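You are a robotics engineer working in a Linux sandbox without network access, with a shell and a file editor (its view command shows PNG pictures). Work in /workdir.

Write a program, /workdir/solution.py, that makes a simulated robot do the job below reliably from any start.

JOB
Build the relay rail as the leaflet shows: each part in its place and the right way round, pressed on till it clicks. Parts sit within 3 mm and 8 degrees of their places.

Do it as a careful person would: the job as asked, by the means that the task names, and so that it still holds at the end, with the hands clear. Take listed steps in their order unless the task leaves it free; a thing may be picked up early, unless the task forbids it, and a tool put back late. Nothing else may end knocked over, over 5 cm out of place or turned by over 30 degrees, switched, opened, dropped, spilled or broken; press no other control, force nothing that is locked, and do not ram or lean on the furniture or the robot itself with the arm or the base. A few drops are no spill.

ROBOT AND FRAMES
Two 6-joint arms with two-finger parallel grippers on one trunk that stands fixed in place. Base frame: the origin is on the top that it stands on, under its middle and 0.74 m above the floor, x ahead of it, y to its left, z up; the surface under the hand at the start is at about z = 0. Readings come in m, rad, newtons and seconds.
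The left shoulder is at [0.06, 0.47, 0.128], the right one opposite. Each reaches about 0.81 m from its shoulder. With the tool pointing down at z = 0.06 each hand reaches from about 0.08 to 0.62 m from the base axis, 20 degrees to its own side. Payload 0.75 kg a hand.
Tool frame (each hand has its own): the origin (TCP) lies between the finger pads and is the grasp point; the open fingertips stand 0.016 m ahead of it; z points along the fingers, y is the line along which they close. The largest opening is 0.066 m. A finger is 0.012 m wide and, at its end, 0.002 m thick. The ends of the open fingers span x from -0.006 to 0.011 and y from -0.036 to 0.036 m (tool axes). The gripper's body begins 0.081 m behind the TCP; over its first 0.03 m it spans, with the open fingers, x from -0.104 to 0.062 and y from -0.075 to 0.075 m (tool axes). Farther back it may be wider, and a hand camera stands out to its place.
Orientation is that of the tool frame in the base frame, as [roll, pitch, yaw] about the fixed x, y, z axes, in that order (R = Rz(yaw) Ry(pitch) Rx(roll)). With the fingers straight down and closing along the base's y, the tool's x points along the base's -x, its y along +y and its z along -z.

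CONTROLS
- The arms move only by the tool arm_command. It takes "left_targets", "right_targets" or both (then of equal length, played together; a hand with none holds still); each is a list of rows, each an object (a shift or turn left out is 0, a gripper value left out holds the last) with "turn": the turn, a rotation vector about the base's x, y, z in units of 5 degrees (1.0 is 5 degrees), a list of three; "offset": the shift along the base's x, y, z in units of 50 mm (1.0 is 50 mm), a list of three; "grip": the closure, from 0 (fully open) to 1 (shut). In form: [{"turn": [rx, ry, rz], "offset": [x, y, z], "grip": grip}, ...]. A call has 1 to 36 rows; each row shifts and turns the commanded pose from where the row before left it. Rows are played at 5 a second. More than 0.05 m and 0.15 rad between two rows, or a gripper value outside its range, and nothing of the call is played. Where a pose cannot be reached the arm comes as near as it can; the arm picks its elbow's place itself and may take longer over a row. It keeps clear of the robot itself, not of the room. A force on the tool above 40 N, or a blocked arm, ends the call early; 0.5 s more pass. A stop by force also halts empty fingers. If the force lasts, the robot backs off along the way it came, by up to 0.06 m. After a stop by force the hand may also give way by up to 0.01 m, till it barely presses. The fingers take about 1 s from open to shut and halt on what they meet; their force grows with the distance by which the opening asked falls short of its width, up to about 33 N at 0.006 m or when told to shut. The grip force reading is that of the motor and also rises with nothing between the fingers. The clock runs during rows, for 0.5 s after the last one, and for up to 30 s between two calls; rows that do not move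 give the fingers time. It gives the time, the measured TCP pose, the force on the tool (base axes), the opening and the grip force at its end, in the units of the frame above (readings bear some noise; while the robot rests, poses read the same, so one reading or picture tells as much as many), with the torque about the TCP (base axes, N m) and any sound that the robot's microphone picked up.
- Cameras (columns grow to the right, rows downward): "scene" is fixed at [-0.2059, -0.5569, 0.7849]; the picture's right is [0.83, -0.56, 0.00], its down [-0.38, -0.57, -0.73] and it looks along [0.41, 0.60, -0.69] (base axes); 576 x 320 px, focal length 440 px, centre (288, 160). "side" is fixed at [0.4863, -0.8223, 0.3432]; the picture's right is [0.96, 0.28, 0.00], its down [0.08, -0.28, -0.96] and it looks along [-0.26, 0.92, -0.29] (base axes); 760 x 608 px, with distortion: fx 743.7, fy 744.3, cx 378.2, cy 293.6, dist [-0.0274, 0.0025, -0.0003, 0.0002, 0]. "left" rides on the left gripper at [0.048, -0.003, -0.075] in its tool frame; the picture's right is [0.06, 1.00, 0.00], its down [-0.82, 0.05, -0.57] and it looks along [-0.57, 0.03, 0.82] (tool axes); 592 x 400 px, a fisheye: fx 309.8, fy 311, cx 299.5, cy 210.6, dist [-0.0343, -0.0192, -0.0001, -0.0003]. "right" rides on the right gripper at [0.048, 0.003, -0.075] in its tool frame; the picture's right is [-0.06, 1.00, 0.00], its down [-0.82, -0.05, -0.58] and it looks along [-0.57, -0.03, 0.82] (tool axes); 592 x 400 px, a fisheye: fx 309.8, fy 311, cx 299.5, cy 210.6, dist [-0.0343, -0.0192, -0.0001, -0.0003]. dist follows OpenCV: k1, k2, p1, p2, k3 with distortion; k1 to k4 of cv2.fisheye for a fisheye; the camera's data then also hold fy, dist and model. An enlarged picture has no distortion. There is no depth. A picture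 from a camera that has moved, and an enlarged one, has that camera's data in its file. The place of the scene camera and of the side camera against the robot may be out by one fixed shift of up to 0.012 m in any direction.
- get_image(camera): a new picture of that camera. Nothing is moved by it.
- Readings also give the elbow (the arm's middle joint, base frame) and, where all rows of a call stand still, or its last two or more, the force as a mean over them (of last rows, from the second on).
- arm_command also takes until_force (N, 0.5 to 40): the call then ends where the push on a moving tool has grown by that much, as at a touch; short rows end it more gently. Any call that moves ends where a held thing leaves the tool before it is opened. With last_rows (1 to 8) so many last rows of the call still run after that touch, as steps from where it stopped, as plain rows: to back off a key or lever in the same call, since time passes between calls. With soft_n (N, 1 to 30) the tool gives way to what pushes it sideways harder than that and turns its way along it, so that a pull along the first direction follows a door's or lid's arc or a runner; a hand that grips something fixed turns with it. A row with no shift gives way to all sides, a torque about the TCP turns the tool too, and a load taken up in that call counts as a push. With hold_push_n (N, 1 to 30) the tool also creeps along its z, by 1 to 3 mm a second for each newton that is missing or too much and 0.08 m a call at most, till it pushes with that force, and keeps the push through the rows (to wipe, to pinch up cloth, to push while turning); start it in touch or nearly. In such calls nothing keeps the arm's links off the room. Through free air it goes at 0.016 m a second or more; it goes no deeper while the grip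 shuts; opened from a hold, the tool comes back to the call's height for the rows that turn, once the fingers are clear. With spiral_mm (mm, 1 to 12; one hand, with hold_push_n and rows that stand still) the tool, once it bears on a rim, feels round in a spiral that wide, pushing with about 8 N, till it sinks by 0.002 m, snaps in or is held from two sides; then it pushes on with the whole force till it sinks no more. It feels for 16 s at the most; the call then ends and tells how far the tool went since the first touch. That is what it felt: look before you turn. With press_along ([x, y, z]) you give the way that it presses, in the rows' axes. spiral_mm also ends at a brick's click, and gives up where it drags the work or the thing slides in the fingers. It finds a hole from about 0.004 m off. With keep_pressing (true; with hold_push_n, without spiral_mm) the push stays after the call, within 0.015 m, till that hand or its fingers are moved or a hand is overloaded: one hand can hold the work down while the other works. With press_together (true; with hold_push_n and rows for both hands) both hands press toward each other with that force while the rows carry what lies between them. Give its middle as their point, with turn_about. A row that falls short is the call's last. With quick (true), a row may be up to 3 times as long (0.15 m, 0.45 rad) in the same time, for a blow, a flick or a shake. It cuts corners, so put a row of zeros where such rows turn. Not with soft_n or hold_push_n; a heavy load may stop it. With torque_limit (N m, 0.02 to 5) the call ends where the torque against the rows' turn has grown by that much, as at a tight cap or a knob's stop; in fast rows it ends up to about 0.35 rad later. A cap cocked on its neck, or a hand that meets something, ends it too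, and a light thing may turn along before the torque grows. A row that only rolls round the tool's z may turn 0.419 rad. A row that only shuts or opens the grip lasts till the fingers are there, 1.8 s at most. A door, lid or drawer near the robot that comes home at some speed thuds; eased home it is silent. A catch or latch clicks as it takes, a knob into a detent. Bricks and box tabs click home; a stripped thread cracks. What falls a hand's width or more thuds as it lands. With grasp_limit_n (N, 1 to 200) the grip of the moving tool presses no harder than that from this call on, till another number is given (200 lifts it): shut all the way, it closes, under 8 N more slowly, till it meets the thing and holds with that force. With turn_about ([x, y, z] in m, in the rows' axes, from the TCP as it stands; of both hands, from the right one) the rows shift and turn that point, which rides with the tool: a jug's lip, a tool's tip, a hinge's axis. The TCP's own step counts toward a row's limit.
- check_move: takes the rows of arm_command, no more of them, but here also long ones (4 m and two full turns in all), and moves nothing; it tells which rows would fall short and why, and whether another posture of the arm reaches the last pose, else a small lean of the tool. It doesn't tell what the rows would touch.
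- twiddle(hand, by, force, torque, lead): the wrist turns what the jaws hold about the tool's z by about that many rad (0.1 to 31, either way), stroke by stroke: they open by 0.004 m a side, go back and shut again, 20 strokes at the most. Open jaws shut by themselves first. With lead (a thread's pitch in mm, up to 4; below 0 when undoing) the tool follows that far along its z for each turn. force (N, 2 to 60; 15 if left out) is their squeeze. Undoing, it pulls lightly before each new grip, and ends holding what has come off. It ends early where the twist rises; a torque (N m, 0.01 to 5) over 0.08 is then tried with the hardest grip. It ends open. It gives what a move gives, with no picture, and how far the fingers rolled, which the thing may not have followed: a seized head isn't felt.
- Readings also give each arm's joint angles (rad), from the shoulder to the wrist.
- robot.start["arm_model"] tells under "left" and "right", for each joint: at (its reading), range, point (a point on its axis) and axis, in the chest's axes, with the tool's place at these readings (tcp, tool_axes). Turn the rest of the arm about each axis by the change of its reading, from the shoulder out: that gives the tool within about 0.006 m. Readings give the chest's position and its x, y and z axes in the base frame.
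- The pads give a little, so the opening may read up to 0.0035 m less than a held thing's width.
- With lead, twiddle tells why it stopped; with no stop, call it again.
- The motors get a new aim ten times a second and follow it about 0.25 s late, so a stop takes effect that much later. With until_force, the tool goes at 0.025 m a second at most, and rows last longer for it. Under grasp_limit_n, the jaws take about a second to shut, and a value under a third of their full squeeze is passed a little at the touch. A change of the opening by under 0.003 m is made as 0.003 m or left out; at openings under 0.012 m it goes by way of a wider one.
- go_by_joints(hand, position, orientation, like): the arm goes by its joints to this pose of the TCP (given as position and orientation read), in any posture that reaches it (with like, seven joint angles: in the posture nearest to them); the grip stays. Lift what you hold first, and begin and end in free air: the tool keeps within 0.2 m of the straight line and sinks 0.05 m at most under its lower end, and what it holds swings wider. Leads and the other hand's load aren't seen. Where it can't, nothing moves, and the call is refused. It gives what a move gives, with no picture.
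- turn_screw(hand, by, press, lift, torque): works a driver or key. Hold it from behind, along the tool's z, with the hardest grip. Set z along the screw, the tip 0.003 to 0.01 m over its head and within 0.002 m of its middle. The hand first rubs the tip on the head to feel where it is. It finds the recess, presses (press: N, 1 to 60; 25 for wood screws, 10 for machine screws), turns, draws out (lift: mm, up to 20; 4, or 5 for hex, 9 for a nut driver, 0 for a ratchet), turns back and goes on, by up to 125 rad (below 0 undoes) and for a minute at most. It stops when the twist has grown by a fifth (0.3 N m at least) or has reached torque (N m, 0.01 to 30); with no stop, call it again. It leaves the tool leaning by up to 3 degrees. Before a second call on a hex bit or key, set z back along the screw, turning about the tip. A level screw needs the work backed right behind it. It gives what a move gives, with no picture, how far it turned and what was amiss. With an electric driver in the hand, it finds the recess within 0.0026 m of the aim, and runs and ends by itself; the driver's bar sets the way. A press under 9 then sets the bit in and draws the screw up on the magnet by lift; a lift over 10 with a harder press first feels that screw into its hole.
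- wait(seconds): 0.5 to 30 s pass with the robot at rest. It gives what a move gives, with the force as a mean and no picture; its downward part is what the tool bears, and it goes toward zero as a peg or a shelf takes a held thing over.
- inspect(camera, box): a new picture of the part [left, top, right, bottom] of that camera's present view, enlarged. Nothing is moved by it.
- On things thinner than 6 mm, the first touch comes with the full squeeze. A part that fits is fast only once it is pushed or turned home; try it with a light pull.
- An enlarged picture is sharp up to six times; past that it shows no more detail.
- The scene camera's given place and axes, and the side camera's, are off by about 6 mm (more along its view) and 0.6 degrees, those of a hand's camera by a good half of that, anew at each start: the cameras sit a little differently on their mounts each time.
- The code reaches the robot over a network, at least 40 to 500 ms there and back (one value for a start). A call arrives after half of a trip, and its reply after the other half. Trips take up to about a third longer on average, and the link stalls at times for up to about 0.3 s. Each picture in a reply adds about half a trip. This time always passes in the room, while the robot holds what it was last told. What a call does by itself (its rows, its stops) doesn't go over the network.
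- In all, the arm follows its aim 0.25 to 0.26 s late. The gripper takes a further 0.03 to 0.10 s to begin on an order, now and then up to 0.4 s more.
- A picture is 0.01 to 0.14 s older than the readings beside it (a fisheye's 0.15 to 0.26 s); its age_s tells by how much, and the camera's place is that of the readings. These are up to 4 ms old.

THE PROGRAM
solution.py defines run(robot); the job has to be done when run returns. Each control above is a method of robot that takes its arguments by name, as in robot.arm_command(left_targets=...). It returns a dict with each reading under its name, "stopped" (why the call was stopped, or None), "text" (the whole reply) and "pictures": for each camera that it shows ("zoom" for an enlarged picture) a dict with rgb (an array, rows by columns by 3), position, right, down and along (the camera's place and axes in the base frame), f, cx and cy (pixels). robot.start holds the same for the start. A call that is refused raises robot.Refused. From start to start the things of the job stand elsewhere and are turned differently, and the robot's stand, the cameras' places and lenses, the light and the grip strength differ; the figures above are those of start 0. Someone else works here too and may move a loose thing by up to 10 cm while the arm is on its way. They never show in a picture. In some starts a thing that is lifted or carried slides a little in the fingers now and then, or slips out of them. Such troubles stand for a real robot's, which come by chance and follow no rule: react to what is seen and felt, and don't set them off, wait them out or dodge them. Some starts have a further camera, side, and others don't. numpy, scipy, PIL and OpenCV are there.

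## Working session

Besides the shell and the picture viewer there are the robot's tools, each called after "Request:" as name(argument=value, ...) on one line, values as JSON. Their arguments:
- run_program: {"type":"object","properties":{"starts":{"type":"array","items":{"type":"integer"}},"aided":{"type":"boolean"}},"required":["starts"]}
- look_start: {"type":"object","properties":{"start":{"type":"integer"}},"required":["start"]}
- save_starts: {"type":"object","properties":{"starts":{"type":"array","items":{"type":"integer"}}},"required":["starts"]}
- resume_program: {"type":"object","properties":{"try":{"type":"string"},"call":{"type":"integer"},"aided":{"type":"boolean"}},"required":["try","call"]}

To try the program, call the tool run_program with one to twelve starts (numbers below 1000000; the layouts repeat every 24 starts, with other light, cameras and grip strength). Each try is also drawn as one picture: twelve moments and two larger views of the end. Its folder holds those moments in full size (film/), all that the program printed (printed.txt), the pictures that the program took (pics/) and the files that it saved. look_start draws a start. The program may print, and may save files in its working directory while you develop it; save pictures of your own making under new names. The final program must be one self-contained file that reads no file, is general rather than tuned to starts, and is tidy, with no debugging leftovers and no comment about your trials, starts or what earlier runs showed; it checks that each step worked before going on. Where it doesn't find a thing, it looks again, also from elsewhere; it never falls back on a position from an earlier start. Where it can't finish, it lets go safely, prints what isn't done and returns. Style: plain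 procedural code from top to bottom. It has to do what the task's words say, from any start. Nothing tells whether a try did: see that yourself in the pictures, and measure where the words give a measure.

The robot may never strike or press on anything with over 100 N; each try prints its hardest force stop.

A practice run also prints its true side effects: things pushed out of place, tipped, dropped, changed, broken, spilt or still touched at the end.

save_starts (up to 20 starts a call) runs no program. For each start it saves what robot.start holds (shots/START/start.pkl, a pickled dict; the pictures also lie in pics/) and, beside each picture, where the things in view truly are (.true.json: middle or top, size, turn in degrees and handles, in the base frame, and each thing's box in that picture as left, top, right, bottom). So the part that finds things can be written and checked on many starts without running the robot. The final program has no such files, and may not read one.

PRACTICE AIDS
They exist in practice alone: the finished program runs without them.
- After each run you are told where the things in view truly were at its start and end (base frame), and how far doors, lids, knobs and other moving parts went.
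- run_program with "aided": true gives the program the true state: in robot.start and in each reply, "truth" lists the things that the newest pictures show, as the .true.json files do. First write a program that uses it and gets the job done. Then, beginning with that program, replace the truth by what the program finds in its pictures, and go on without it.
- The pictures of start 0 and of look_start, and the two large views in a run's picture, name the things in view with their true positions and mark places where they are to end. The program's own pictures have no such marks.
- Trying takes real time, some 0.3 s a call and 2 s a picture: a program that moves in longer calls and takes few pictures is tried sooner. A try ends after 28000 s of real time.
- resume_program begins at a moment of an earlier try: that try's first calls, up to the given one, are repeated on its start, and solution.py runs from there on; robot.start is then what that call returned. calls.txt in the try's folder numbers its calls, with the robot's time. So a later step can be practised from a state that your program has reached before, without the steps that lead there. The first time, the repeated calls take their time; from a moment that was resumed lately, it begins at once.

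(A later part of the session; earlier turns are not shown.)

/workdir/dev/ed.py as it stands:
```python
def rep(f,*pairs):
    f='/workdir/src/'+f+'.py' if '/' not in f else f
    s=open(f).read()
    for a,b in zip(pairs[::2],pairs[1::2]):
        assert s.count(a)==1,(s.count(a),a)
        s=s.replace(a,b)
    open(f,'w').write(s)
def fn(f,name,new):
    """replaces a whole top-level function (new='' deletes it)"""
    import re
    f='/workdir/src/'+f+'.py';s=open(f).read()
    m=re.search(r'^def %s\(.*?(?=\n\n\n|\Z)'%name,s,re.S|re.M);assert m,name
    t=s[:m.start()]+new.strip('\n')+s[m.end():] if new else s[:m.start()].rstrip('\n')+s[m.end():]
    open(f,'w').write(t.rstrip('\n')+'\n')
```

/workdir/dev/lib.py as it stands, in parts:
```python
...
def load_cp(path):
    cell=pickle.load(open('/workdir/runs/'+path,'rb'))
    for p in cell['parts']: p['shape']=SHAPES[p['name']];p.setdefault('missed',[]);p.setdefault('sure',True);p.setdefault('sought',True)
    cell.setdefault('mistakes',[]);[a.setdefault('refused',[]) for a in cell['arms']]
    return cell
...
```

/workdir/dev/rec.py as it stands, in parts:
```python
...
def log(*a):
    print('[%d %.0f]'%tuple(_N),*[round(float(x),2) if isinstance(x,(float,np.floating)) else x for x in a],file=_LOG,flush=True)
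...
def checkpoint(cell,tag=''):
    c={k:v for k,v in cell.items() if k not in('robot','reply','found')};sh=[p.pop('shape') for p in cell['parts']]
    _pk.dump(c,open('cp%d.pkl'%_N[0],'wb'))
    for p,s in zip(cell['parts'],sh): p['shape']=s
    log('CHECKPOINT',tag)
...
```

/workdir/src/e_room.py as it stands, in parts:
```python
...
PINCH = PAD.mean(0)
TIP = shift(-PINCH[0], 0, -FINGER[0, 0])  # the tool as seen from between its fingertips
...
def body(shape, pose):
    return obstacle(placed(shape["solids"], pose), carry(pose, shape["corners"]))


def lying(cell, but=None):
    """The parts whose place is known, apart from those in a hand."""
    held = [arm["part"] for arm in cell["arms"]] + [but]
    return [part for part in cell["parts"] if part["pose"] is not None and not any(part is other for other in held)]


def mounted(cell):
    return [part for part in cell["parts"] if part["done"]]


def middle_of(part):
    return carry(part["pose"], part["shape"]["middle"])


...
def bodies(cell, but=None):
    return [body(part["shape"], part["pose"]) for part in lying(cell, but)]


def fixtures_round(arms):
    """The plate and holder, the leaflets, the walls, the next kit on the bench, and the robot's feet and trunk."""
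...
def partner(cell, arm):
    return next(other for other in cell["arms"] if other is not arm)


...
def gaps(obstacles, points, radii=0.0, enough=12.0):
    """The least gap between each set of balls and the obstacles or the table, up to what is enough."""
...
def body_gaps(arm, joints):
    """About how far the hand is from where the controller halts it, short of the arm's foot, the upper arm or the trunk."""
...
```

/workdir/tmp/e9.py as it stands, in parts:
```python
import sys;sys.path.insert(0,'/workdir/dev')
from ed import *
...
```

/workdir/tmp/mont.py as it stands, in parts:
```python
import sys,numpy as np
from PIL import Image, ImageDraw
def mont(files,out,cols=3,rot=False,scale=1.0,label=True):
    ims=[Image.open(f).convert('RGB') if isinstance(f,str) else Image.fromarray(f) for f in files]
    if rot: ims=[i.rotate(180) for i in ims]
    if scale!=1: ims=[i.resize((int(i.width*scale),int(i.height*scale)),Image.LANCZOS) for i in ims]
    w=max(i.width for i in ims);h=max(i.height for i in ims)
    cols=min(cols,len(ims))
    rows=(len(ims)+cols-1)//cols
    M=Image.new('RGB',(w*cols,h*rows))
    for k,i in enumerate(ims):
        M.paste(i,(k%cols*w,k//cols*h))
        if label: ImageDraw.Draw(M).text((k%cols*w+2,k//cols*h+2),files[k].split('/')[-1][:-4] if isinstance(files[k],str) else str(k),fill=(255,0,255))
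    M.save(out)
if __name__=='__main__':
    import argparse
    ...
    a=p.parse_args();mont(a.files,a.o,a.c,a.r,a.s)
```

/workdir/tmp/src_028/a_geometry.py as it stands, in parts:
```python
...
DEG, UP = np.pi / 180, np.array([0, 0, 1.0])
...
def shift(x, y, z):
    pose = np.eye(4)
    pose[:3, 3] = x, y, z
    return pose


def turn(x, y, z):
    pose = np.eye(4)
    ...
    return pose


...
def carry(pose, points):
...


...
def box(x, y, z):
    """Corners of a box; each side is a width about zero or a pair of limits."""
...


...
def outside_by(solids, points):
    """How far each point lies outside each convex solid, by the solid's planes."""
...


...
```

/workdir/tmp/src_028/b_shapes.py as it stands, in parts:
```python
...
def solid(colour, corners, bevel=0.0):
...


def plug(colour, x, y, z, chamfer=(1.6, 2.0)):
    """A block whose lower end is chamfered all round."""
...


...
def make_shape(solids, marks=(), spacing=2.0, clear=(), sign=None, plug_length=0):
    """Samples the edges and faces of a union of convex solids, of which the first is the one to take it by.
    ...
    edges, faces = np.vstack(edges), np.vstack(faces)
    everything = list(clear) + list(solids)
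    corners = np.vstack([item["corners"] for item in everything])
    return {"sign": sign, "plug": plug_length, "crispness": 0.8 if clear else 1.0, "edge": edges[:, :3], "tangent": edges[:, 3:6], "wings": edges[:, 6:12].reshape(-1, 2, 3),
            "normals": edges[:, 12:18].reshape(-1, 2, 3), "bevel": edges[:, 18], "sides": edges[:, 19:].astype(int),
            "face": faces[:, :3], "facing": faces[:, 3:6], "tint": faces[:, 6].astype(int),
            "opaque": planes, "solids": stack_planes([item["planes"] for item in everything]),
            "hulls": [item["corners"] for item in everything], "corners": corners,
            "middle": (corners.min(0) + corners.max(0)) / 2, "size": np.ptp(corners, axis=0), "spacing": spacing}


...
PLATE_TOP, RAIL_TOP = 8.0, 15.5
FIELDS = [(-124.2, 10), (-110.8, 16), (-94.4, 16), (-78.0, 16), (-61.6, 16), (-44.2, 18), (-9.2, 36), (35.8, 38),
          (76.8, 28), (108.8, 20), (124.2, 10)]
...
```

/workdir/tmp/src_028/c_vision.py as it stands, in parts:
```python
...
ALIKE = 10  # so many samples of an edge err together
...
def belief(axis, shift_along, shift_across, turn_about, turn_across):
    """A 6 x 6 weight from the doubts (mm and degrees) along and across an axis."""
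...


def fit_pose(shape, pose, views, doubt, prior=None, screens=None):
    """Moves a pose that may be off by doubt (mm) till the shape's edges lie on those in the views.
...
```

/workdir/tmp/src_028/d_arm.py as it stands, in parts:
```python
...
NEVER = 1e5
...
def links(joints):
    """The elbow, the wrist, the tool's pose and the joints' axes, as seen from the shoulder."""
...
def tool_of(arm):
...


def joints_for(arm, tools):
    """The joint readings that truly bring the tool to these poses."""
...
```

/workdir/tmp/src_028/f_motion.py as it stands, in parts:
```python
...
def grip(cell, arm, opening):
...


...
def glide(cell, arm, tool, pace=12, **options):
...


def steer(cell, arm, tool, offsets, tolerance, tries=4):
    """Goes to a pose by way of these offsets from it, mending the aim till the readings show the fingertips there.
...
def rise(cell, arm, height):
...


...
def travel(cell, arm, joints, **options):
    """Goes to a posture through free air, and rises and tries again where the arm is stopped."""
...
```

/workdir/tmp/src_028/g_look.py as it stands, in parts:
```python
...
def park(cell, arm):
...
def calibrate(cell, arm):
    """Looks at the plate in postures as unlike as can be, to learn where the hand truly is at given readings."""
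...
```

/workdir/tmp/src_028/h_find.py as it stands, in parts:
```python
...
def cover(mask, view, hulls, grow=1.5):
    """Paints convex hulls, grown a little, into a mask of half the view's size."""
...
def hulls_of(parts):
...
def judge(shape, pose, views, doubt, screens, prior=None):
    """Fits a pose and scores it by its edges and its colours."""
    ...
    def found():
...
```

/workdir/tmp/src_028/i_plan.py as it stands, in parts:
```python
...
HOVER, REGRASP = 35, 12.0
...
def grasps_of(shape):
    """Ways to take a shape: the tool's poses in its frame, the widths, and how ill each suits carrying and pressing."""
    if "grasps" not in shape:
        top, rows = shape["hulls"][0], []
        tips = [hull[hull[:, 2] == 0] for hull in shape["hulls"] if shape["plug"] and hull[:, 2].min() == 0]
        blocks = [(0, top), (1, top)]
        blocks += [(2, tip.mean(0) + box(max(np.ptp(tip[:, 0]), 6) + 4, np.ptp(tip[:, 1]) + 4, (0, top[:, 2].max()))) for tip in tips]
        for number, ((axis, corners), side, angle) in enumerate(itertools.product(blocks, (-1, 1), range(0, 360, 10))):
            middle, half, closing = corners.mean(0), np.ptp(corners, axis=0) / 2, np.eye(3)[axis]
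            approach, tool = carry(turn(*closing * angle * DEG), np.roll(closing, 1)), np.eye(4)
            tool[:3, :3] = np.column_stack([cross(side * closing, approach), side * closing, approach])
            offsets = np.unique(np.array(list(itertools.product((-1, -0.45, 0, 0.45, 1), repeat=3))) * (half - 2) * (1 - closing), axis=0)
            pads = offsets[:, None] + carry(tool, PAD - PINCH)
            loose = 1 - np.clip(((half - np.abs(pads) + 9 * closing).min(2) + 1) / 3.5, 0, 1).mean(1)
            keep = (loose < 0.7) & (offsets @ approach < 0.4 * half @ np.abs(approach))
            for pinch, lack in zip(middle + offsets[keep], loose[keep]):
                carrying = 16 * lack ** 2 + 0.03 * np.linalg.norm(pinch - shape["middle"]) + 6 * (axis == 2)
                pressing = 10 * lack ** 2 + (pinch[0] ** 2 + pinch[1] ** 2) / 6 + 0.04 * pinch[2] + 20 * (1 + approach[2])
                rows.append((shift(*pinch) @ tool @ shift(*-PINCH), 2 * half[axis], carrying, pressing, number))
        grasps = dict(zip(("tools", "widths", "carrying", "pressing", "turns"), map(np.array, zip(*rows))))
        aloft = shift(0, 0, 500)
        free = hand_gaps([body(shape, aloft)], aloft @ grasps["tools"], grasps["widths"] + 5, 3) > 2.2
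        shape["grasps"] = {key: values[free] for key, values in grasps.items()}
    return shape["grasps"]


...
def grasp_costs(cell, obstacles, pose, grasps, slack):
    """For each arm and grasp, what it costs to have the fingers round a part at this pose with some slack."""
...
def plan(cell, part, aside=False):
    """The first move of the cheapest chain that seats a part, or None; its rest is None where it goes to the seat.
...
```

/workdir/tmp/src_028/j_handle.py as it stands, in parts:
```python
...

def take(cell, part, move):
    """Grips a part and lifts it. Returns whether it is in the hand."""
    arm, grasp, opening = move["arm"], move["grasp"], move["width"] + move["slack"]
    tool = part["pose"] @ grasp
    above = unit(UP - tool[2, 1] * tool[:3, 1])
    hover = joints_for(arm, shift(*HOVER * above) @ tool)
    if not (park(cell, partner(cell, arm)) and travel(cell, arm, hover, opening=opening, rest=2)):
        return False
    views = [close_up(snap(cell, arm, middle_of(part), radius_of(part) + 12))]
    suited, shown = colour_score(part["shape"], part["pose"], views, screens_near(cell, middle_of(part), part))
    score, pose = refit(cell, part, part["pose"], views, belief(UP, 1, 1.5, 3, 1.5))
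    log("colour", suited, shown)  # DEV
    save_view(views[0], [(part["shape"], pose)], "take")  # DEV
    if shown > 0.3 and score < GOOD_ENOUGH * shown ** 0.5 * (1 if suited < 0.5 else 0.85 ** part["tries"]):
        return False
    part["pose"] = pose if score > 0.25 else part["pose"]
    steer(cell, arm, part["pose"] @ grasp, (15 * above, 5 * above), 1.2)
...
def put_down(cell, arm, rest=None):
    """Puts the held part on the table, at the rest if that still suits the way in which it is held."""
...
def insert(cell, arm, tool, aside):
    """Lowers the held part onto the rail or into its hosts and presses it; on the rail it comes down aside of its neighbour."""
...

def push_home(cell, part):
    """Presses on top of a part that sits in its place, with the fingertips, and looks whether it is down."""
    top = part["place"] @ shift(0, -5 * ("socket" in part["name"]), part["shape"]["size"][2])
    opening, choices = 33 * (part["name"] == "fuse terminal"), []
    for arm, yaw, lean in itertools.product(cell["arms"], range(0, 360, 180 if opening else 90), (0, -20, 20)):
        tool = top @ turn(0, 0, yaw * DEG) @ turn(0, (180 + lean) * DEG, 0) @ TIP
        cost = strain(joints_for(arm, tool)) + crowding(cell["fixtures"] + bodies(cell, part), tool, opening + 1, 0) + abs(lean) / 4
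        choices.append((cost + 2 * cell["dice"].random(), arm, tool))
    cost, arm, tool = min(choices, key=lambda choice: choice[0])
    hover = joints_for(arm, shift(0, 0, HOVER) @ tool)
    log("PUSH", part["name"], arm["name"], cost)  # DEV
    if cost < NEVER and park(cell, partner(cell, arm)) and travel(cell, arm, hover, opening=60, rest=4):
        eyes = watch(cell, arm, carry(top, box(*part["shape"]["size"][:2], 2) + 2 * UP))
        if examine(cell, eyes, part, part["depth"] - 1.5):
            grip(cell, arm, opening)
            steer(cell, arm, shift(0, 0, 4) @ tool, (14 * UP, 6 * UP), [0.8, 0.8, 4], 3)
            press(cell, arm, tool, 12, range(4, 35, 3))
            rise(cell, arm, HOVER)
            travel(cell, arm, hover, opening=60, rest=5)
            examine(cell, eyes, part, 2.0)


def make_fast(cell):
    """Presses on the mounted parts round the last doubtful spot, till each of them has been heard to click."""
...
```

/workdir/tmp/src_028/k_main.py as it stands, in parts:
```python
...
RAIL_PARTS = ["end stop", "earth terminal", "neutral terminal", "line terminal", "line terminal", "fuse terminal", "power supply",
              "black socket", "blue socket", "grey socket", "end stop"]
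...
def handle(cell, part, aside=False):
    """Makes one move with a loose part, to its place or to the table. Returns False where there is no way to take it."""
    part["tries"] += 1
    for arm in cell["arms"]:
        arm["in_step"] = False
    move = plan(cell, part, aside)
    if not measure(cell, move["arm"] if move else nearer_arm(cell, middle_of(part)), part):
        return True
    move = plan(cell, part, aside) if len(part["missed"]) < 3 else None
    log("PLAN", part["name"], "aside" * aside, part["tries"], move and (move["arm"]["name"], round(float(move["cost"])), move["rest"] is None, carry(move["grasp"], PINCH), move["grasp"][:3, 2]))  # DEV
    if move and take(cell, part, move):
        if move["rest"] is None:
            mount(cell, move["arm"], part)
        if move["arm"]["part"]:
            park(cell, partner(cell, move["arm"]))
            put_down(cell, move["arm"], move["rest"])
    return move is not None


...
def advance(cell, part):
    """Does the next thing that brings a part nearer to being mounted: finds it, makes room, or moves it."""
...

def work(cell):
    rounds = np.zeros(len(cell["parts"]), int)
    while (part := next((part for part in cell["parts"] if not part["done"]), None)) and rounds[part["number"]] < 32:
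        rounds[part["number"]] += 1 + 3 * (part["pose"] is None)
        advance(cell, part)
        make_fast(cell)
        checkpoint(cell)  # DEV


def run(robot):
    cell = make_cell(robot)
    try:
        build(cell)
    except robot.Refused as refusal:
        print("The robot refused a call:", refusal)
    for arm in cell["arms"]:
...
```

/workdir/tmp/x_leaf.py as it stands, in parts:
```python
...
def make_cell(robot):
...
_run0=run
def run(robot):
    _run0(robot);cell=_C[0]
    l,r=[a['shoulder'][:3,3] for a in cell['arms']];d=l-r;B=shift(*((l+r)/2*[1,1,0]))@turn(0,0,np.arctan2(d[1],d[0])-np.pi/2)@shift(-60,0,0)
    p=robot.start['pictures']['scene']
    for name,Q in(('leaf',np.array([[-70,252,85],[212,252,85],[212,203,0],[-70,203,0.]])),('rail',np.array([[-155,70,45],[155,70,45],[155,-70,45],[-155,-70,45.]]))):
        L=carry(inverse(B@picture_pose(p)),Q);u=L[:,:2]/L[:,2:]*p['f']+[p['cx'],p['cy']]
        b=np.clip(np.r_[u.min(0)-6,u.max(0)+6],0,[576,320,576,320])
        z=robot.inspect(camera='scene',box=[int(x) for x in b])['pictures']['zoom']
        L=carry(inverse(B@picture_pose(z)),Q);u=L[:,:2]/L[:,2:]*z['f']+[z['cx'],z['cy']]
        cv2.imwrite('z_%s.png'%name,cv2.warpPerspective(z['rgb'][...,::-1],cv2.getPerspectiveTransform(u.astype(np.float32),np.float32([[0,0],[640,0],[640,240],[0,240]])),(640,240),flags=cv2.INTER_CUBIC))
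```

```bash
cd /workdir && cat dev/build.py; cat src/*.py | grep -v '# DEV$' > tmp/final_try.py; for n in 120 130 135 140; do echo $n $(awk -v n=$n 'length>n' tmp/final_try.py | wc -l); done; grep -n '.\{133,\}' src/*.py | grep -v '# DEV$' | cut -c1-220
```

```text
"""build.py [extra.py] : concatenates src/*.py (+ an experiment file) into solution.py"""
import glob,sys
s=''.join(open(f).read() for f in sorted(glob.glob('/workdir/src/*.py')))
for f in sys.argv[1:]: s+='\n\n'+open(f).read()
open('/workdir/solution.py','w').write(s)
compile(s,'solution.py','exec')
print(len(s.splitlines()),'lines')
120 104
130 35
135 13
140 7
src/b_shapes.py:116:    return {"sign": sign, "plug": plug_length, "crispness": 0.8 if clear else 1.0, "edge": edges[:, :3], "tangent": edges[:, 3:6], "wings": edges[:, 6:12].reshape(-1, 2, 3),
src/b_shapes.py:201:    return make_shape([solid("yellow", box(16, 34, (10.2, 36)), 0.9), plug("yellow", 10, 26, (0, 10.2))], spacing=1.4, plug_length=10)
src/b_shapes.py:206:    return make_shape([solid(colour, box(15, 10, (8.3, 30)), 0.6), plug("black", 9, 5, (0, 8.3), (1.3, 1.8))], marks, 1.0, plug_length=8)
src/b_shapes.py:212:              plug("black", 3, about(11.5, 3), (3, 8), (0.7, 1)), solid("navy", box(width - 4, about(length / 2 - 5, 6), (height, height + 0.7)))]
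src/c_vision.py:115:    return ALIKE * block_diag(on / shift_along ** 2 + off / shift_across ** 2, (on / turn_about ** 2 + off / turn_across ** 2) / DEG ** 2)
src/e_room.py:148:    points = [heel + side * axes[..., 1, :] for side in (-28, 28)] + [elbow + (wrist - elbow) * share for share in (0, 0.2, 0.4, 0.6, 0.8)]
src/g_look.py:66:    leanings = [turn(lean * np.cos(way), lean * np.sin(way), 0) for lean in leans for way in np.arange(8 if lean else 1) * np.pi / 4]
src/h_find.py:52:    stack[[*range(8), *(8 + colour for colour in colours)]] = [cv2.pyrDown(np.where(seen, layer * 255, 90).astype(np.uint8)) for layer in layers]
src/h_find.py:110:    known = hulls_of(lying(cell)) + [item["corners"] for item in cell["fixtures"][2:] if np.ptp(item["corners"], axis=0).max() < 850]
src/h_find.py:133:    items += [body(arm["part"]["shape"], tool_of(arm) @ arm["hold"]) for arm in cell["arms"] if arm["part"] and arm["part"] is not but]
src/h_find.py:235:    found = sorted((judge(shape, pose, [first], doubt, screens, (pose, belief(UP, 3, 50, 90, 20))) for pose in starts), key=lambda fit: -fit[0])
src/i_plan.py:15:        blocks += [(2, tip.mean(0) + box(max(np.ptp(tip[:, 0]), 6) + 4, np.ptp(tip[:, 1]) + 4, (0, top[:, 2].max()))) for tip in tips]
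src/i_plan.py:20:            offsets = np.unique(np.array(list(itertools.product((-1, -0.45, 0, 0.45, 1), repeat=3))) * (half - 2) * (1 - closing), axis=0)
src/i_plan.py:78:        here = np.array([shift(x, y, 0) @ turn(0, 0, yaw * DEG) @ rest for x, y, _ in spots for yaw in range(0, 360, 30)]).reshape(-1, 4, 4)
src/i_plan.py:144:    return {"arm": cell["arms"][choice // count], "grasp": grasps["tools"][choice % count], "width": grasps["widths"][choice % count],
src/j_handle.py:60:        error, score, _ = fit_pose(assembly, np.eye(4), [dict(view, slack=0.01)], 3, (np.eye(4), belief(UP, 2, 2, 0.4, 0.4)), screens)
src/j_handle.py:108:    hands = np.array([turn(0, 0, yaw * DEG) @ turn(0, (180 + lean) * DEG, 0) @ TIP for yaw in range(0, 360, 30) for lean in (0, -25, 25)])
src/j_handle.py:120:            choices.append((costs.min() / 3 + min(after, 40) - length + 8 * share + 8 * cell["dice"].random(), costs.argmin(), start, way, length))
src/j_handle.py:124:    if cost < NEVER / 4 and park(cell, partner(cell, arm)) and travel(cell, arm, joints_for(arm, shift(0, 0, HOVER) @ tool), opening=0, rest=5):
src/k_main.py:13:    parts = [{"name": name, "place": shift(x, 0, RAIL_TOP - 5), "hosts": [], "depth": 5} for name, (x, _) in zip(RAIL_PARTS, FIELDS)]
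src/k_main.py:19:        part.update(number=number, shape=SHAPES[part["name"]], pose=None, last_seen=None, sure=False, sought=False, done=False, tries=0, missed=[])
```

```bash
cd /workdir && cat > tmp/e10.py <<'E'
import sys;sys.path.insert(0,'/workdir/dev')
from ed import *
rep('b_shapes','''    return {"sign": sign, "plug": plug_length, "crispness": 0.8 if clear else 1.0, "edge": edges[:, :3], "tangent": edges[:, 3:6], "wings": edges[:, 6:12].reshape(-1, 2, 3),
''','''    return {"sign": sign, "plug": plug_length, "crispness": 0.8 if clear else 1.0,
            "edge": edges[:, :3], "tangent": edges[:, 3:6], "wings": edges[:, 6:12].reshape(-1, 2, 3),
''','''"size": np.ptp(corners, axis=0), "spacing": spacing}''','''"size": np.ptp(corners, axis=0)}''',
'''    return make_shape([solid("yellow", box(16, 34, (10.2, 36)), 0.9), plug("yellow", 10, 26, (0, 10.2))], spacing=1.4, plug_length=10)
''','''    solids = [solid("yellow", box(16, 34, (10.2, 36)), 0.9), plug("yellow", 10, 26, (0, 10.2))]
    return make_shape(solids, spacing=1.4, plug_length=10)
''','''    return make_shape([solid(colour, box(15, 10, (8.3, 30)), 0.6), plug("black", 9, 5, (0, 8.3), (1.3, 1.8))], marks, 1.0, plug_length=8)
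''','''    solids = [solid(colour, box(15, 10, (8.3, 30)), 0.6), plug("black", 9, 5, (0, 8.3), (1.3, 1.8))]
    return make_shape(solids, marks, 1.0, plug_length=8)
''','''(0.7, 1)), solid("navy",''','''(0.7, 1)),
              solid("navy",''')
rep('c_vision','''    return ALIKE * block_diag(on / shift_along ** 2 + off / shift_across ** 2, (on / turn_about ** 2 + off / turn_across ** 2) / DEG ** 2)
''','''    shifts, turns = on / shift_along ** 2 + off / shift_across ** 2, on / turn_about ** 2 + off / turn_across ** 2
    return ALIKE * block_diag(shifts, turns / DEG ** 2)
''')
rep('e_room','''for side in (-28, 28)] + [elbow +''','''for side in (-28, 28)]
    points += [elbow +''')
rep('g_look','''    leanings = [turn(lean * np.cos(way), lean * np.sin(way), 0) for lean in leans for way in np.arange(8 if lean else 1) * np.pi / 4]
''','''    leanings = [turn(lean * np.cos(way), lean * np.sin(way), 0)
                for lean in leans for way in np.arange(8 if lean else 1) * np.pi / 4]
''')
rep('h_find','''    stack[[*range(8), *(8 + colour for colour in colours)]] = [cv2.pyrDown(np.where(seen, layer * 255, 90).astype(np.uint8)) for layer in layers]
''','''    for number, layer in zip([*range(8), *(8 + colour for colour in colours)], layers):
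        stack[number] = cv2.pyrDown(np.where(seen, layer * 255, 90).astype(np.uint8))
''','''    known = hulls_of(lying(cell)) + [item["corners"] for item in cell["fixtures"][2:] if np.ptp(item["corners"], axis=0).max() < 850]
    usable &= cover(np.zeros(size, np.uint8), view, known) == 0
''','''    fixed = [item["corners"] for item in cell["fixtures"][2:] if np.ptp(item["corners"], axis=0).max() < 850]
    usable &= cover(np.zeros(size, np.uint8), view, hulls_of(lying(cell)) + fixed) == 0
''','''@ arm["hold"]) for arm in cell["arms"] if arm["part"] and arm["part"] is not but]''','''@ arm["hold"]) for arm in cell["arms"]
              if arm["part"] and arm["part"] is not but]''',
'''    found = sorted((judge(shape, pose, [first], doubt, screens, (pose, belief(UP, 3, 50, 90, 20))) for pose in starts), key=lambda fit: -fit[0])
''','''    found = [judge(shape, pose, [first], doubt, screens, (pose, belief(UP, 3, 50, 90, 20))) for pose in starts]
    found.sort(key=lambda fit: -fit[0])
''')
rep('i_plan','''        blocks = [(0, top), (1, top)]
        blocks += [(2, tip.mean(0) + box(max(np.ptp(tip[:, 0]), 6) + 4, np.ptp(tip[:, 1]) + 4, (0, top[:, 2].max()))) for tip in tips]
''','''        blocks, height = [(0, top), (1, top)], (0, top[:, 2].max())
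        blocks += [(2, tip.mean(0) + box(max(np.ptp(tip[:, 0]), 6) + 4, np.ptp(tip[:, 1]) + 4, height)) for tip in tips]
        lattice = np.array(list(itertools.product((-1, -0.45, 0, 0.45, 1), repeat=3)))
''','''np.unique(np.array(list(itertools.product((-1, -0.45, 0, 0.45, 1), repeat=3))) * (half - 2)''','''np.unique(lattice * (half - 2)''',
'''        here = np.array([shift(x, y, 0) @ turn(0, 0, yaw * DEG) @ rest for x, y, _ in spots for yaw in range(0, 360, 30)]).reshape(-1, 4, 4)
''','''        here = [shift(x, y, 0) @ turn(0, 0, yaw * DEG) @ rest for x, y, _ in spots for yaw in range(0, 360, 30)]
        here = np.reshape(here, (-1, 4, 4))
''','''    return {"arm": cell["arms"][choice // count], "grasp": grasps["tools"][choice % count], "width": grasps["widths"][choice % count],
            "slack": (14, 7)[takes[:, choice].argmin()], "rest": rests[chain[0]] if chain else None, "cost": total}
''','''    side, grasp = divmod(choice, count)
    cell["cost"] = total  # DEV
    return {"arm": cell["arms"][side], "grasp": grasps["tools"][grasp], "width": grasps["widths"][grasp],
            "slack": (14, 7)[takes[:, choice].argmin()], "rest": rests[chain[0]] if chain else None}
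''')
rep('j_handle','''        error, score, _ = fit_pose(assembly, np.eye(4), [dict(view, slack=0.01)], 3, (np.eye(4), belief(UP, 2, 2, 0.4, 0.4)), screens)
''','''        prior = (np.eye(4), belief(UP, 2, 2, 0.4, 0.4))
        error, score, _ = fit_pose(assembly, np.eye(4), [dict(view, slack=0.01)], 3, prior, screens)
''','''def take(cell, part, move):
''','''def hover_over(cell, arm, tool, opening):
    """Sends the other arm aside, sets the fingers, and brings the empty hand to a pose."""
    if not park(cell, partner(cell, arm)):
        return False
    grip(cell, arm, opening)
    return travel(cell, arm, joints_for(arm, tool), rest=2)


def take(cell, part, move):
''','''    hover = joints_for(arm, shift(*HOVER * above) @ tool)
    if not (park(cell, partner(cell, arm)) and travel(cell, arm, hover, opening=opening, rest=2)):
        return False
''','''    if not hover_over(cell, arm, shift(*HOVER * above) @ tool, opening):
        part["missed"].append(tool[:3, 1])
        return False
''','''    hover = joints_for(arm, shift(0, 0, HOVER) @ tool)
    log("PUSH", part["name"], arm["name"], cost)  # DEV
    if cost < NEVER and park(cell, partner(cell, arm)) and travel(cell, arm, hover, opening=60, rest=4):
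''','''    log("PUSH", part["name"], arm["name"], cost)  # DEV
    if cost < NEVER and hover_over(cell, arm, shift(0, 0, HOVER) @ tool, 60):
''','''            travel(cell, arm, hover, opening=60, rest=5)
''','''            grip(cell, arm, 60)
''','''            push_home(cell, part)
    cell["clicks"] = len(mounted(cell))
''','''            push_home(cell, part)
    if suspects and cell["clicks"] < len(mounted(cell)):
        print("No click was heard at the", suspects[0]["name"], "although it was pressed home twice more.")
    cell["clicks"] = len(mounted(cell))
''')
fn('j_handle','shove','''
def plan_shove(cell, part):
    """The push that best frees a part: the arm, the tool's first pose, and the push's way and length; or None."""
    shape, pose, obstacles, choices = part["shape"], part["pose"], cell["fixtures"] + bodies(cell, part), []
    tools = [turn(0, 0, yaw * DEG) @ turn(0, (180 + lean) * DEG, 0) @ TIP for yaw in range(0, 360, 30) for lean in (0, -25, 25)]
    hands, own = {"tools": np.array(tools), "widths": np.ones(len(tools))}, body(shape, pose)
    bulk, points = carry(pose, shape["hulls"][0]), carry(pose, shape["face"][::2]) + 2 * UP
    for angle, share in itertools.product(range(0, 360, 30), (0, 0.6)):
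        way, middle = turn(0, 0, angle * DEG)[:3, 0], (middle_of(part) + bulk.mean(0)) / 2
        line = middle + share * (bulk[:, 2].max() - middle[2]) * UP - np.arange(0, 80, 2)[:, None] * way
        start = line[np.argmax(outside_by(own["solids"], line).min(1) > 11)]
        length = 5 * np.cumprod(gaps(obstacles, points + np.arange(5, 30, 5)[:, None, None] * way) > 0).sum()
        if length:
            costs = grasp_costs(cell, obstacles + [own], shift(*start), hands, 0)
            costs += sum(grasp_costs(cell, obstacles, shift(*(start + way * (length + 8) * k)), hands, 0) for k in (0.5, 1))
            after = grasp_costs(cell, obstacles, shift(*way * length) @ pose, grasps_of(shape), 14).min()
            cost = costs.min() / 3 + min(after, 40) - length + 8 * share + 8 * cell["dice"].random()
            side, hand = divmod(costs.argmin(), len(tools))
            choices.append((cost, (cell["arms"][side], shift(*start) @ tools[hand], way, length)))
    cost, push = min(choices, key=lambda choice: choice[0], default=(NEVER, None))
    return push if cost < NEVER / 4 else None


def shove(cell, part):
    """Pushes a part a little way with the shut fingers, toward where it can be taken more easily."""
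    push, part["missed"] = plan_shove(cell, part), []
    log("SHOVE", part["name"], push and (push[0]["name"], push[1][:3, 3], push[2], push[3]))  # DEV
    if push is None:
        return
    arm, tool, way, length = push
    if hover_over(cell, arm, shift(0, 0, HOVER) @ tool, 0):
        if steer(cell, arm, tool, (15 * UP, 5 * UP), 2, 1):
            steer(cell, arm, shift(*way * (length + 8)) @ tool, -np.arange(length + 2, 0, -6)[:, None] * way, 3, 1)
            pushed = max(0, (tool_of(arm) - tool)[:3, 3] @ way - 8)
            part.update(pose=shift(*way * pushed) @ part["pose"], sure=False)
            glide(cell, arm, shift(*way * -5) @ tool_of(arm))
        rise(cell, arm, HOVER)
''')
rep('k_main','''    parts = [{"name": name, "place": shift(x, 0, RAIL_TOP - 5), "hosts": [], "depth": 5} for name, (x, _) in zip(RAIL_PARTS, FIELDS)]
''','''    parts = [{"name": name, "place": shift(x, 0, RAIL_TOP - 5), "hosts": [], "depth": 5}
             for name, (x, _) in zip(RAIL_PARTS, FIELDS)]
''','''sought=False, done=False, tries=0, missed=[])''','''sought=False,
                    done=False, tries=0, missed=[])''','''round(float(move["cost"]))''','''round(float(cell["cost"]))''')
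E
python tmp/e10.py && grep -n '"spacing"\|\["cost"\]' src/*.py dev/*.py | cut -c1-160; grep -n 'opening=' src/*.py | cut -c1-170
```

```text
src/i_plan.py:147:    cell["cost"] = total  # DEV
src/k_main.py:34:    log("PLAN", part["name"], "aside" * aside, part["tries"], move and (move["arm"]["name"], round(float(cell["cost"])), move["rest"] is None, 
src/f_motion.py:61:def drive(cell, arm, path, opening=None, rest=1, force=0.0):
src/g_look.py:104:        if len(views) < count * len(radii) and travel(cell, arm, joints[best], opening=66, rest=2):
src/j_handle.py:38:        if any(travel(cell, other, joints[best], opening=66, rest=2) for best in np.argsort(costs)[:4] if masked[best] < 0.7):
```

```bash
cd /workdir && grep -n 'work(\|build(' dev/*.py | cut -c1-140; cat > tmp/e11.py <<'E'
import sys;sys.path.insert(0,'/workdir/dev')
from ed import *
rep('j_handle','''        print("No click was heard at the", suspects[0]["name"], "although it was pressed home twice more.")
''','''        print("A click is missing at or near the", suspects[0]["name"] + ".")
''')
fn('k_main','build','''
def get_bearings(cell):
    """Has each arm learn its errors from the plate, which from then on is the origin. Returns whether both did."""
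    for arm in cell["arms"]:
        if not (park(cell, partner(cell, arm)) and calibrate(cell, arm)):
            print("The plate could not be made out with the", arm["name"], "hand's camera.")
            return False
    cell["fixtures"] = fixtures_round(cell["arms"])
    return True


def empty_hands(cell):
    for arm in cell["arms"]:
        arm["in_step"] = False
        if arm["part"]:
            put_down(cell, arm)
''')
fn('k_main','work','''
def work(cell):
    """Goes on with the first part that is not mounted, till all are, or one of them has had too many rounds."""
    rounds = np.zeros(len(cell["parts"]), int)
    while (part := next((part for part in cell["parts"] if not part["done"]), None)) and rounds[part["number"]] < 36:
        rounds[part["number"]] += 1 + 3 * (part["pose"] is None)
        try:
            advance(cell, part)
            make_fast(cell)
        except (cell["robot"].Refused, ValueError, IndexError, cv2.error) as trouble:
            print("Beginning afresh with the", part["name"], "after this:", trouble)
            log("TROUBLE", __import__("traceback").format_exc())  # DEV
            empty_hands(cell)
        checkpoint(cell)  # DEV
''')
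fn('k_main','run','''
def run(robot):
    cell = make_cell(robot)
    if get_bearings(cell):
        work(cell)
    for arm in sorted(cell["arms"], key=lambda arm: -tool_of(arm)[2, 3]):
        park(cell, arm)
    missing = [part["name"] for part in cell["parts"] if not part["done"]]
    print("Not mounted: " + ", ".join(missing) if missing else "All parts are mounted.")
''')
E
python tmp/e11.py; sed -n 1,200p dev/mock.py | cut -c1-200 | tail -40
```

```text
                        if d>8 and not q['clicked']: q['clicked']=True;heard='snap';q['pose']=shift(0,0,-1.3)@q['pose']
            a['joints']=joints_for(a,T)
            if 'grip' in row:
                o=66*(1-row['grip'])
                if o>a['opening']: a['held']=None
                elif not p:
                    for q in s.parts:
                        if outside_by(placed(q['shape']['solids'],q['pose']),carry(T,PINCH)[None]).min()<1.5:
                            ax=np.abs((inverse(q['pose'])@T)[:3,1]).argmax();w=np.ptp(q['shape']['hulls'][0] if ax<2 else q['shape']['corners'],axis=0)[ax]-1
                            if o<w<a['opening']: o=w;a['held']=q;a['hold']=inverse(T)@q['pose'];q['hard']=rng.random()<TROUBLE
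                a['opening']=o
            elif p and len(rows)>8 and rng.random()<TROUBLE/20:
                if rng.random()<.5: a['hold']=shift(*PINCH)@turn(0,rng.normal()*.25,0)@shift(0,0,2)@shift(*-PINCH)@a['hold'];lib.log('### slid')
                else: a['held']=None;a['opening']=0;s.scatter(p);a['cmd']=links(a['joints'])[2];return s.reply('thud','left the tool')
        if rng.random()<TROUBLE/40:
            L=[q for q in s.parts if not q['clicked'] and abs(q['pose'][1,3])>25 and all(b['held'] is not q for b in s.arms.values())]
            if L: s.scatter(L[0])
        return s.reply(heard)
    def inspect(s,camera,box):
        a=s.arms[camera];L=a['lens'];json.dumps(box);b=np.array(box,float);assert b.min()>=0 and b[2]<=592 and b[3]<=400
        c=(np.array([b[[0,1]],b[[2,3]],b[[0,3]],b[[2,1]]])-[L['cx'],L['cy']])/L['f'];r=np.linalg.norm(c,axis=1)[:,None];c=c/r*np.tan(np.minimum(r,1.1));f=592/np.ptp(c,axis=0).max();ce=296-(c.min(0)+c.
        v={'pose':tool_of(a)@a['mount'],'focal':f,'centre':ce-.5};eye=v['pose'][:3,3];im=np.zeros((592,592,3),np.uint8)+TAB.astype(np.uint8)
        def poly(P,col): cv2.fillConvexPoly(im,cv2.convexHull(np.clip(pixels_of(v,P)*16,-2e5,2e5).astype(np.int32)),col,cv2.LINE_8,4)
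        def show(S,P,order=True):
            e=carry(inverse(P),eye);F=faces(S)
            if order: F=sorted(F,key=lambda so:np.vstack([f[1] for f in so])[:,2].mean()*np.sign(e[2]-S['middle'][2]))
            for so in F:
                for n,pts,col in so:
                    if (e-pts[0])@n>0: poly(carry(P,pts),rgb_of(col,(P[:3,:3]@n)@[.12,.2,.3]))
        show(PLATE,np.eye(4),False);poly(lib.box(260,(-59,-52),(8,8)),rgb_of(COLOUR['yellow'],.3))
        for x in range(-125,126,25): poly(lib.box((x-7.5,x+7.5),5,(9,9)),rgb_of(0,0))
        for x,w in FIELDS:
            for y in(-1,1): cv2.polylines(im,[(pixels_of(v,np.array([[x-w/2,y*19,8],[x-w/2,y*45,8],[x+w/2,y*45,8],[x+w/2,y*19,8]]))*16).astype(np.int32)],False,(40,40,40),1,cv2.LINE_AA,4)
        show(HOLDER,np.eye(4))
        for p in sorted(s.parts,key=lambda p:-np.linalg.norm((middle_of(p)-eye)[:2])+999*(p['pose'][2,3]>30)): show(p['shape'],p['pose'])
        r=s.reply();r['pictures']={'zoom':{'rgb':im,'f':f,'cx':ce[0],'cy':ce[1]}};return r
m=Mock();cell=load_cp(sys.argv[1]);cell['robot']=m
for a in cell['arms']: a['in_step']=False;a['casts']=[TAB/150]*9
lib.make_cell=lambda r:cell;lib.build=work;t=time.time()
run(m);print(sys.argv[1],'calls',m.n,'%.0fs'%(time.time()-t),'clicked',sum(p['clicked'] for p in m.parts),'tries',[p['tries'] for p in cell['parts']])
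```

```bash
cd /workdir && sed -i 's/lib.build=work/lib.get_bearings=lambda c:True/' dev/mock.py && ls runs/020_start24/cp110.pkl && (timeout 560 python dev/mock.py 020_start24/cp110.pkl 0.1 3 > tmp/mock1.txt 2>&1 &) ; cat > tmp/p45.py <<'E'
import sys;sys.path.insert(0,'/workdir/dev')
from lib import *
k=max(n for n in [int(f.split('cp')[-1][:-4]) for f in glob.glob('/workdir/runs/028_start45/cp*.pkl')] if n<780)
c=load_cp('028_start45/cp%d.pkl'%k);p=c['parts'][10];p['tries']=1
for i in range(3):
    m=plan(c,p);a=m['arm'];T=p['pose']@m['grasp'];q=joints_for(a,T);qh=joints_for(a,shift(0,0,35)@T)
    print(k,c['cost'],carry(m['grasp'],PINCH),m['grasp'][:3,2],m['width'],q,qh,np.hypot(*links(q)[2][:2,3]),body_gaps(a,q),body_gaps(a,qh));p['missed'].append(T[:3,1])
print(plan_shove(c,p)[1:])
E
python tmp/p45.py
```

```text
runs/020_start24/cp110.pkl
769 15.021254209059151 [ 0.  0. 40.] [ 0.    0.34 -0.94] 10.0 [-0.34 -0.28  2.55 -0.23  1.23 -0.43] [-0.34 -0.37  2.49 -0.22  1.39 -0.46] 141.2241403602056 -0.7758596397943904 2.681252350083213
769 20.73974281105822 [ 1.35  0.   35.1 ] [ 0.34  0.   -0.94] 40.0 [-0.87 -0.26  2.56  0.14  1.21  0.41] [-0.87 -0.36  2.5   0.13  1.37  0.44] 134.5156428042091 -7.484357195790892 -5.159776904451462
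769 25.02125420905915 [ 0.  0. 40.] [ 0.    0.34 -0.94] 10.0 [-0.34 -0.28  2.55 -0.23  1.23 -0.43] [-0.34 -0.37  2.49 -0.22  1.39 -0.46] 141.2241403602056 -0.7758596397943904 2.681252350083213
(array([[  -0.  ,   -1.  ,   -0.  , -305.15],
       [  -0.91,    0.  ,   -0.42,  -65.69],
       [   0.42,    0.  ,   -0.91,   38.82],
       [   0.  ,    0.  ,    0.  ,    1.  ]]), array([ 0.5 , -0.87,  0.  ]), np.int64(25))
```

```bash
cd /workdir && sleep 420; tail -5 tmp/mock1.txt | cut -c1-300
```

```text
Not mounted: bridge, fuse carrier, red lamp, green lamp, yellow lamp, clear relay, orange relay, white relay
020_start24/cp110.pkl calls 1512 102s clicked 11 tries [1, 2, 2, 2, 2, 3, 2, 1, 1, 1, 1, 4, 1, 0, 1, 1, 0, 0, 0]
```

```bash
cd /workdir; grep -c 'Beginning afresh\|Traceback\|TROUBLE' tmp/mock1.txt; grep -n 'LOST\|SHOVE\|Beginning' tmp/mock1.txt | tail -5 | cut -c1-200; rm -rf tmp/src_029; cp -r src tmp/src_029; python dev/build.py tmp/x_leaf.py dev/rec.py; df -h /workdir | tail -1; du -sh runs
```

```text
0
2194 lines
/dev/vda        252G  6.6G   75G   9% /
5.1G	runs
```

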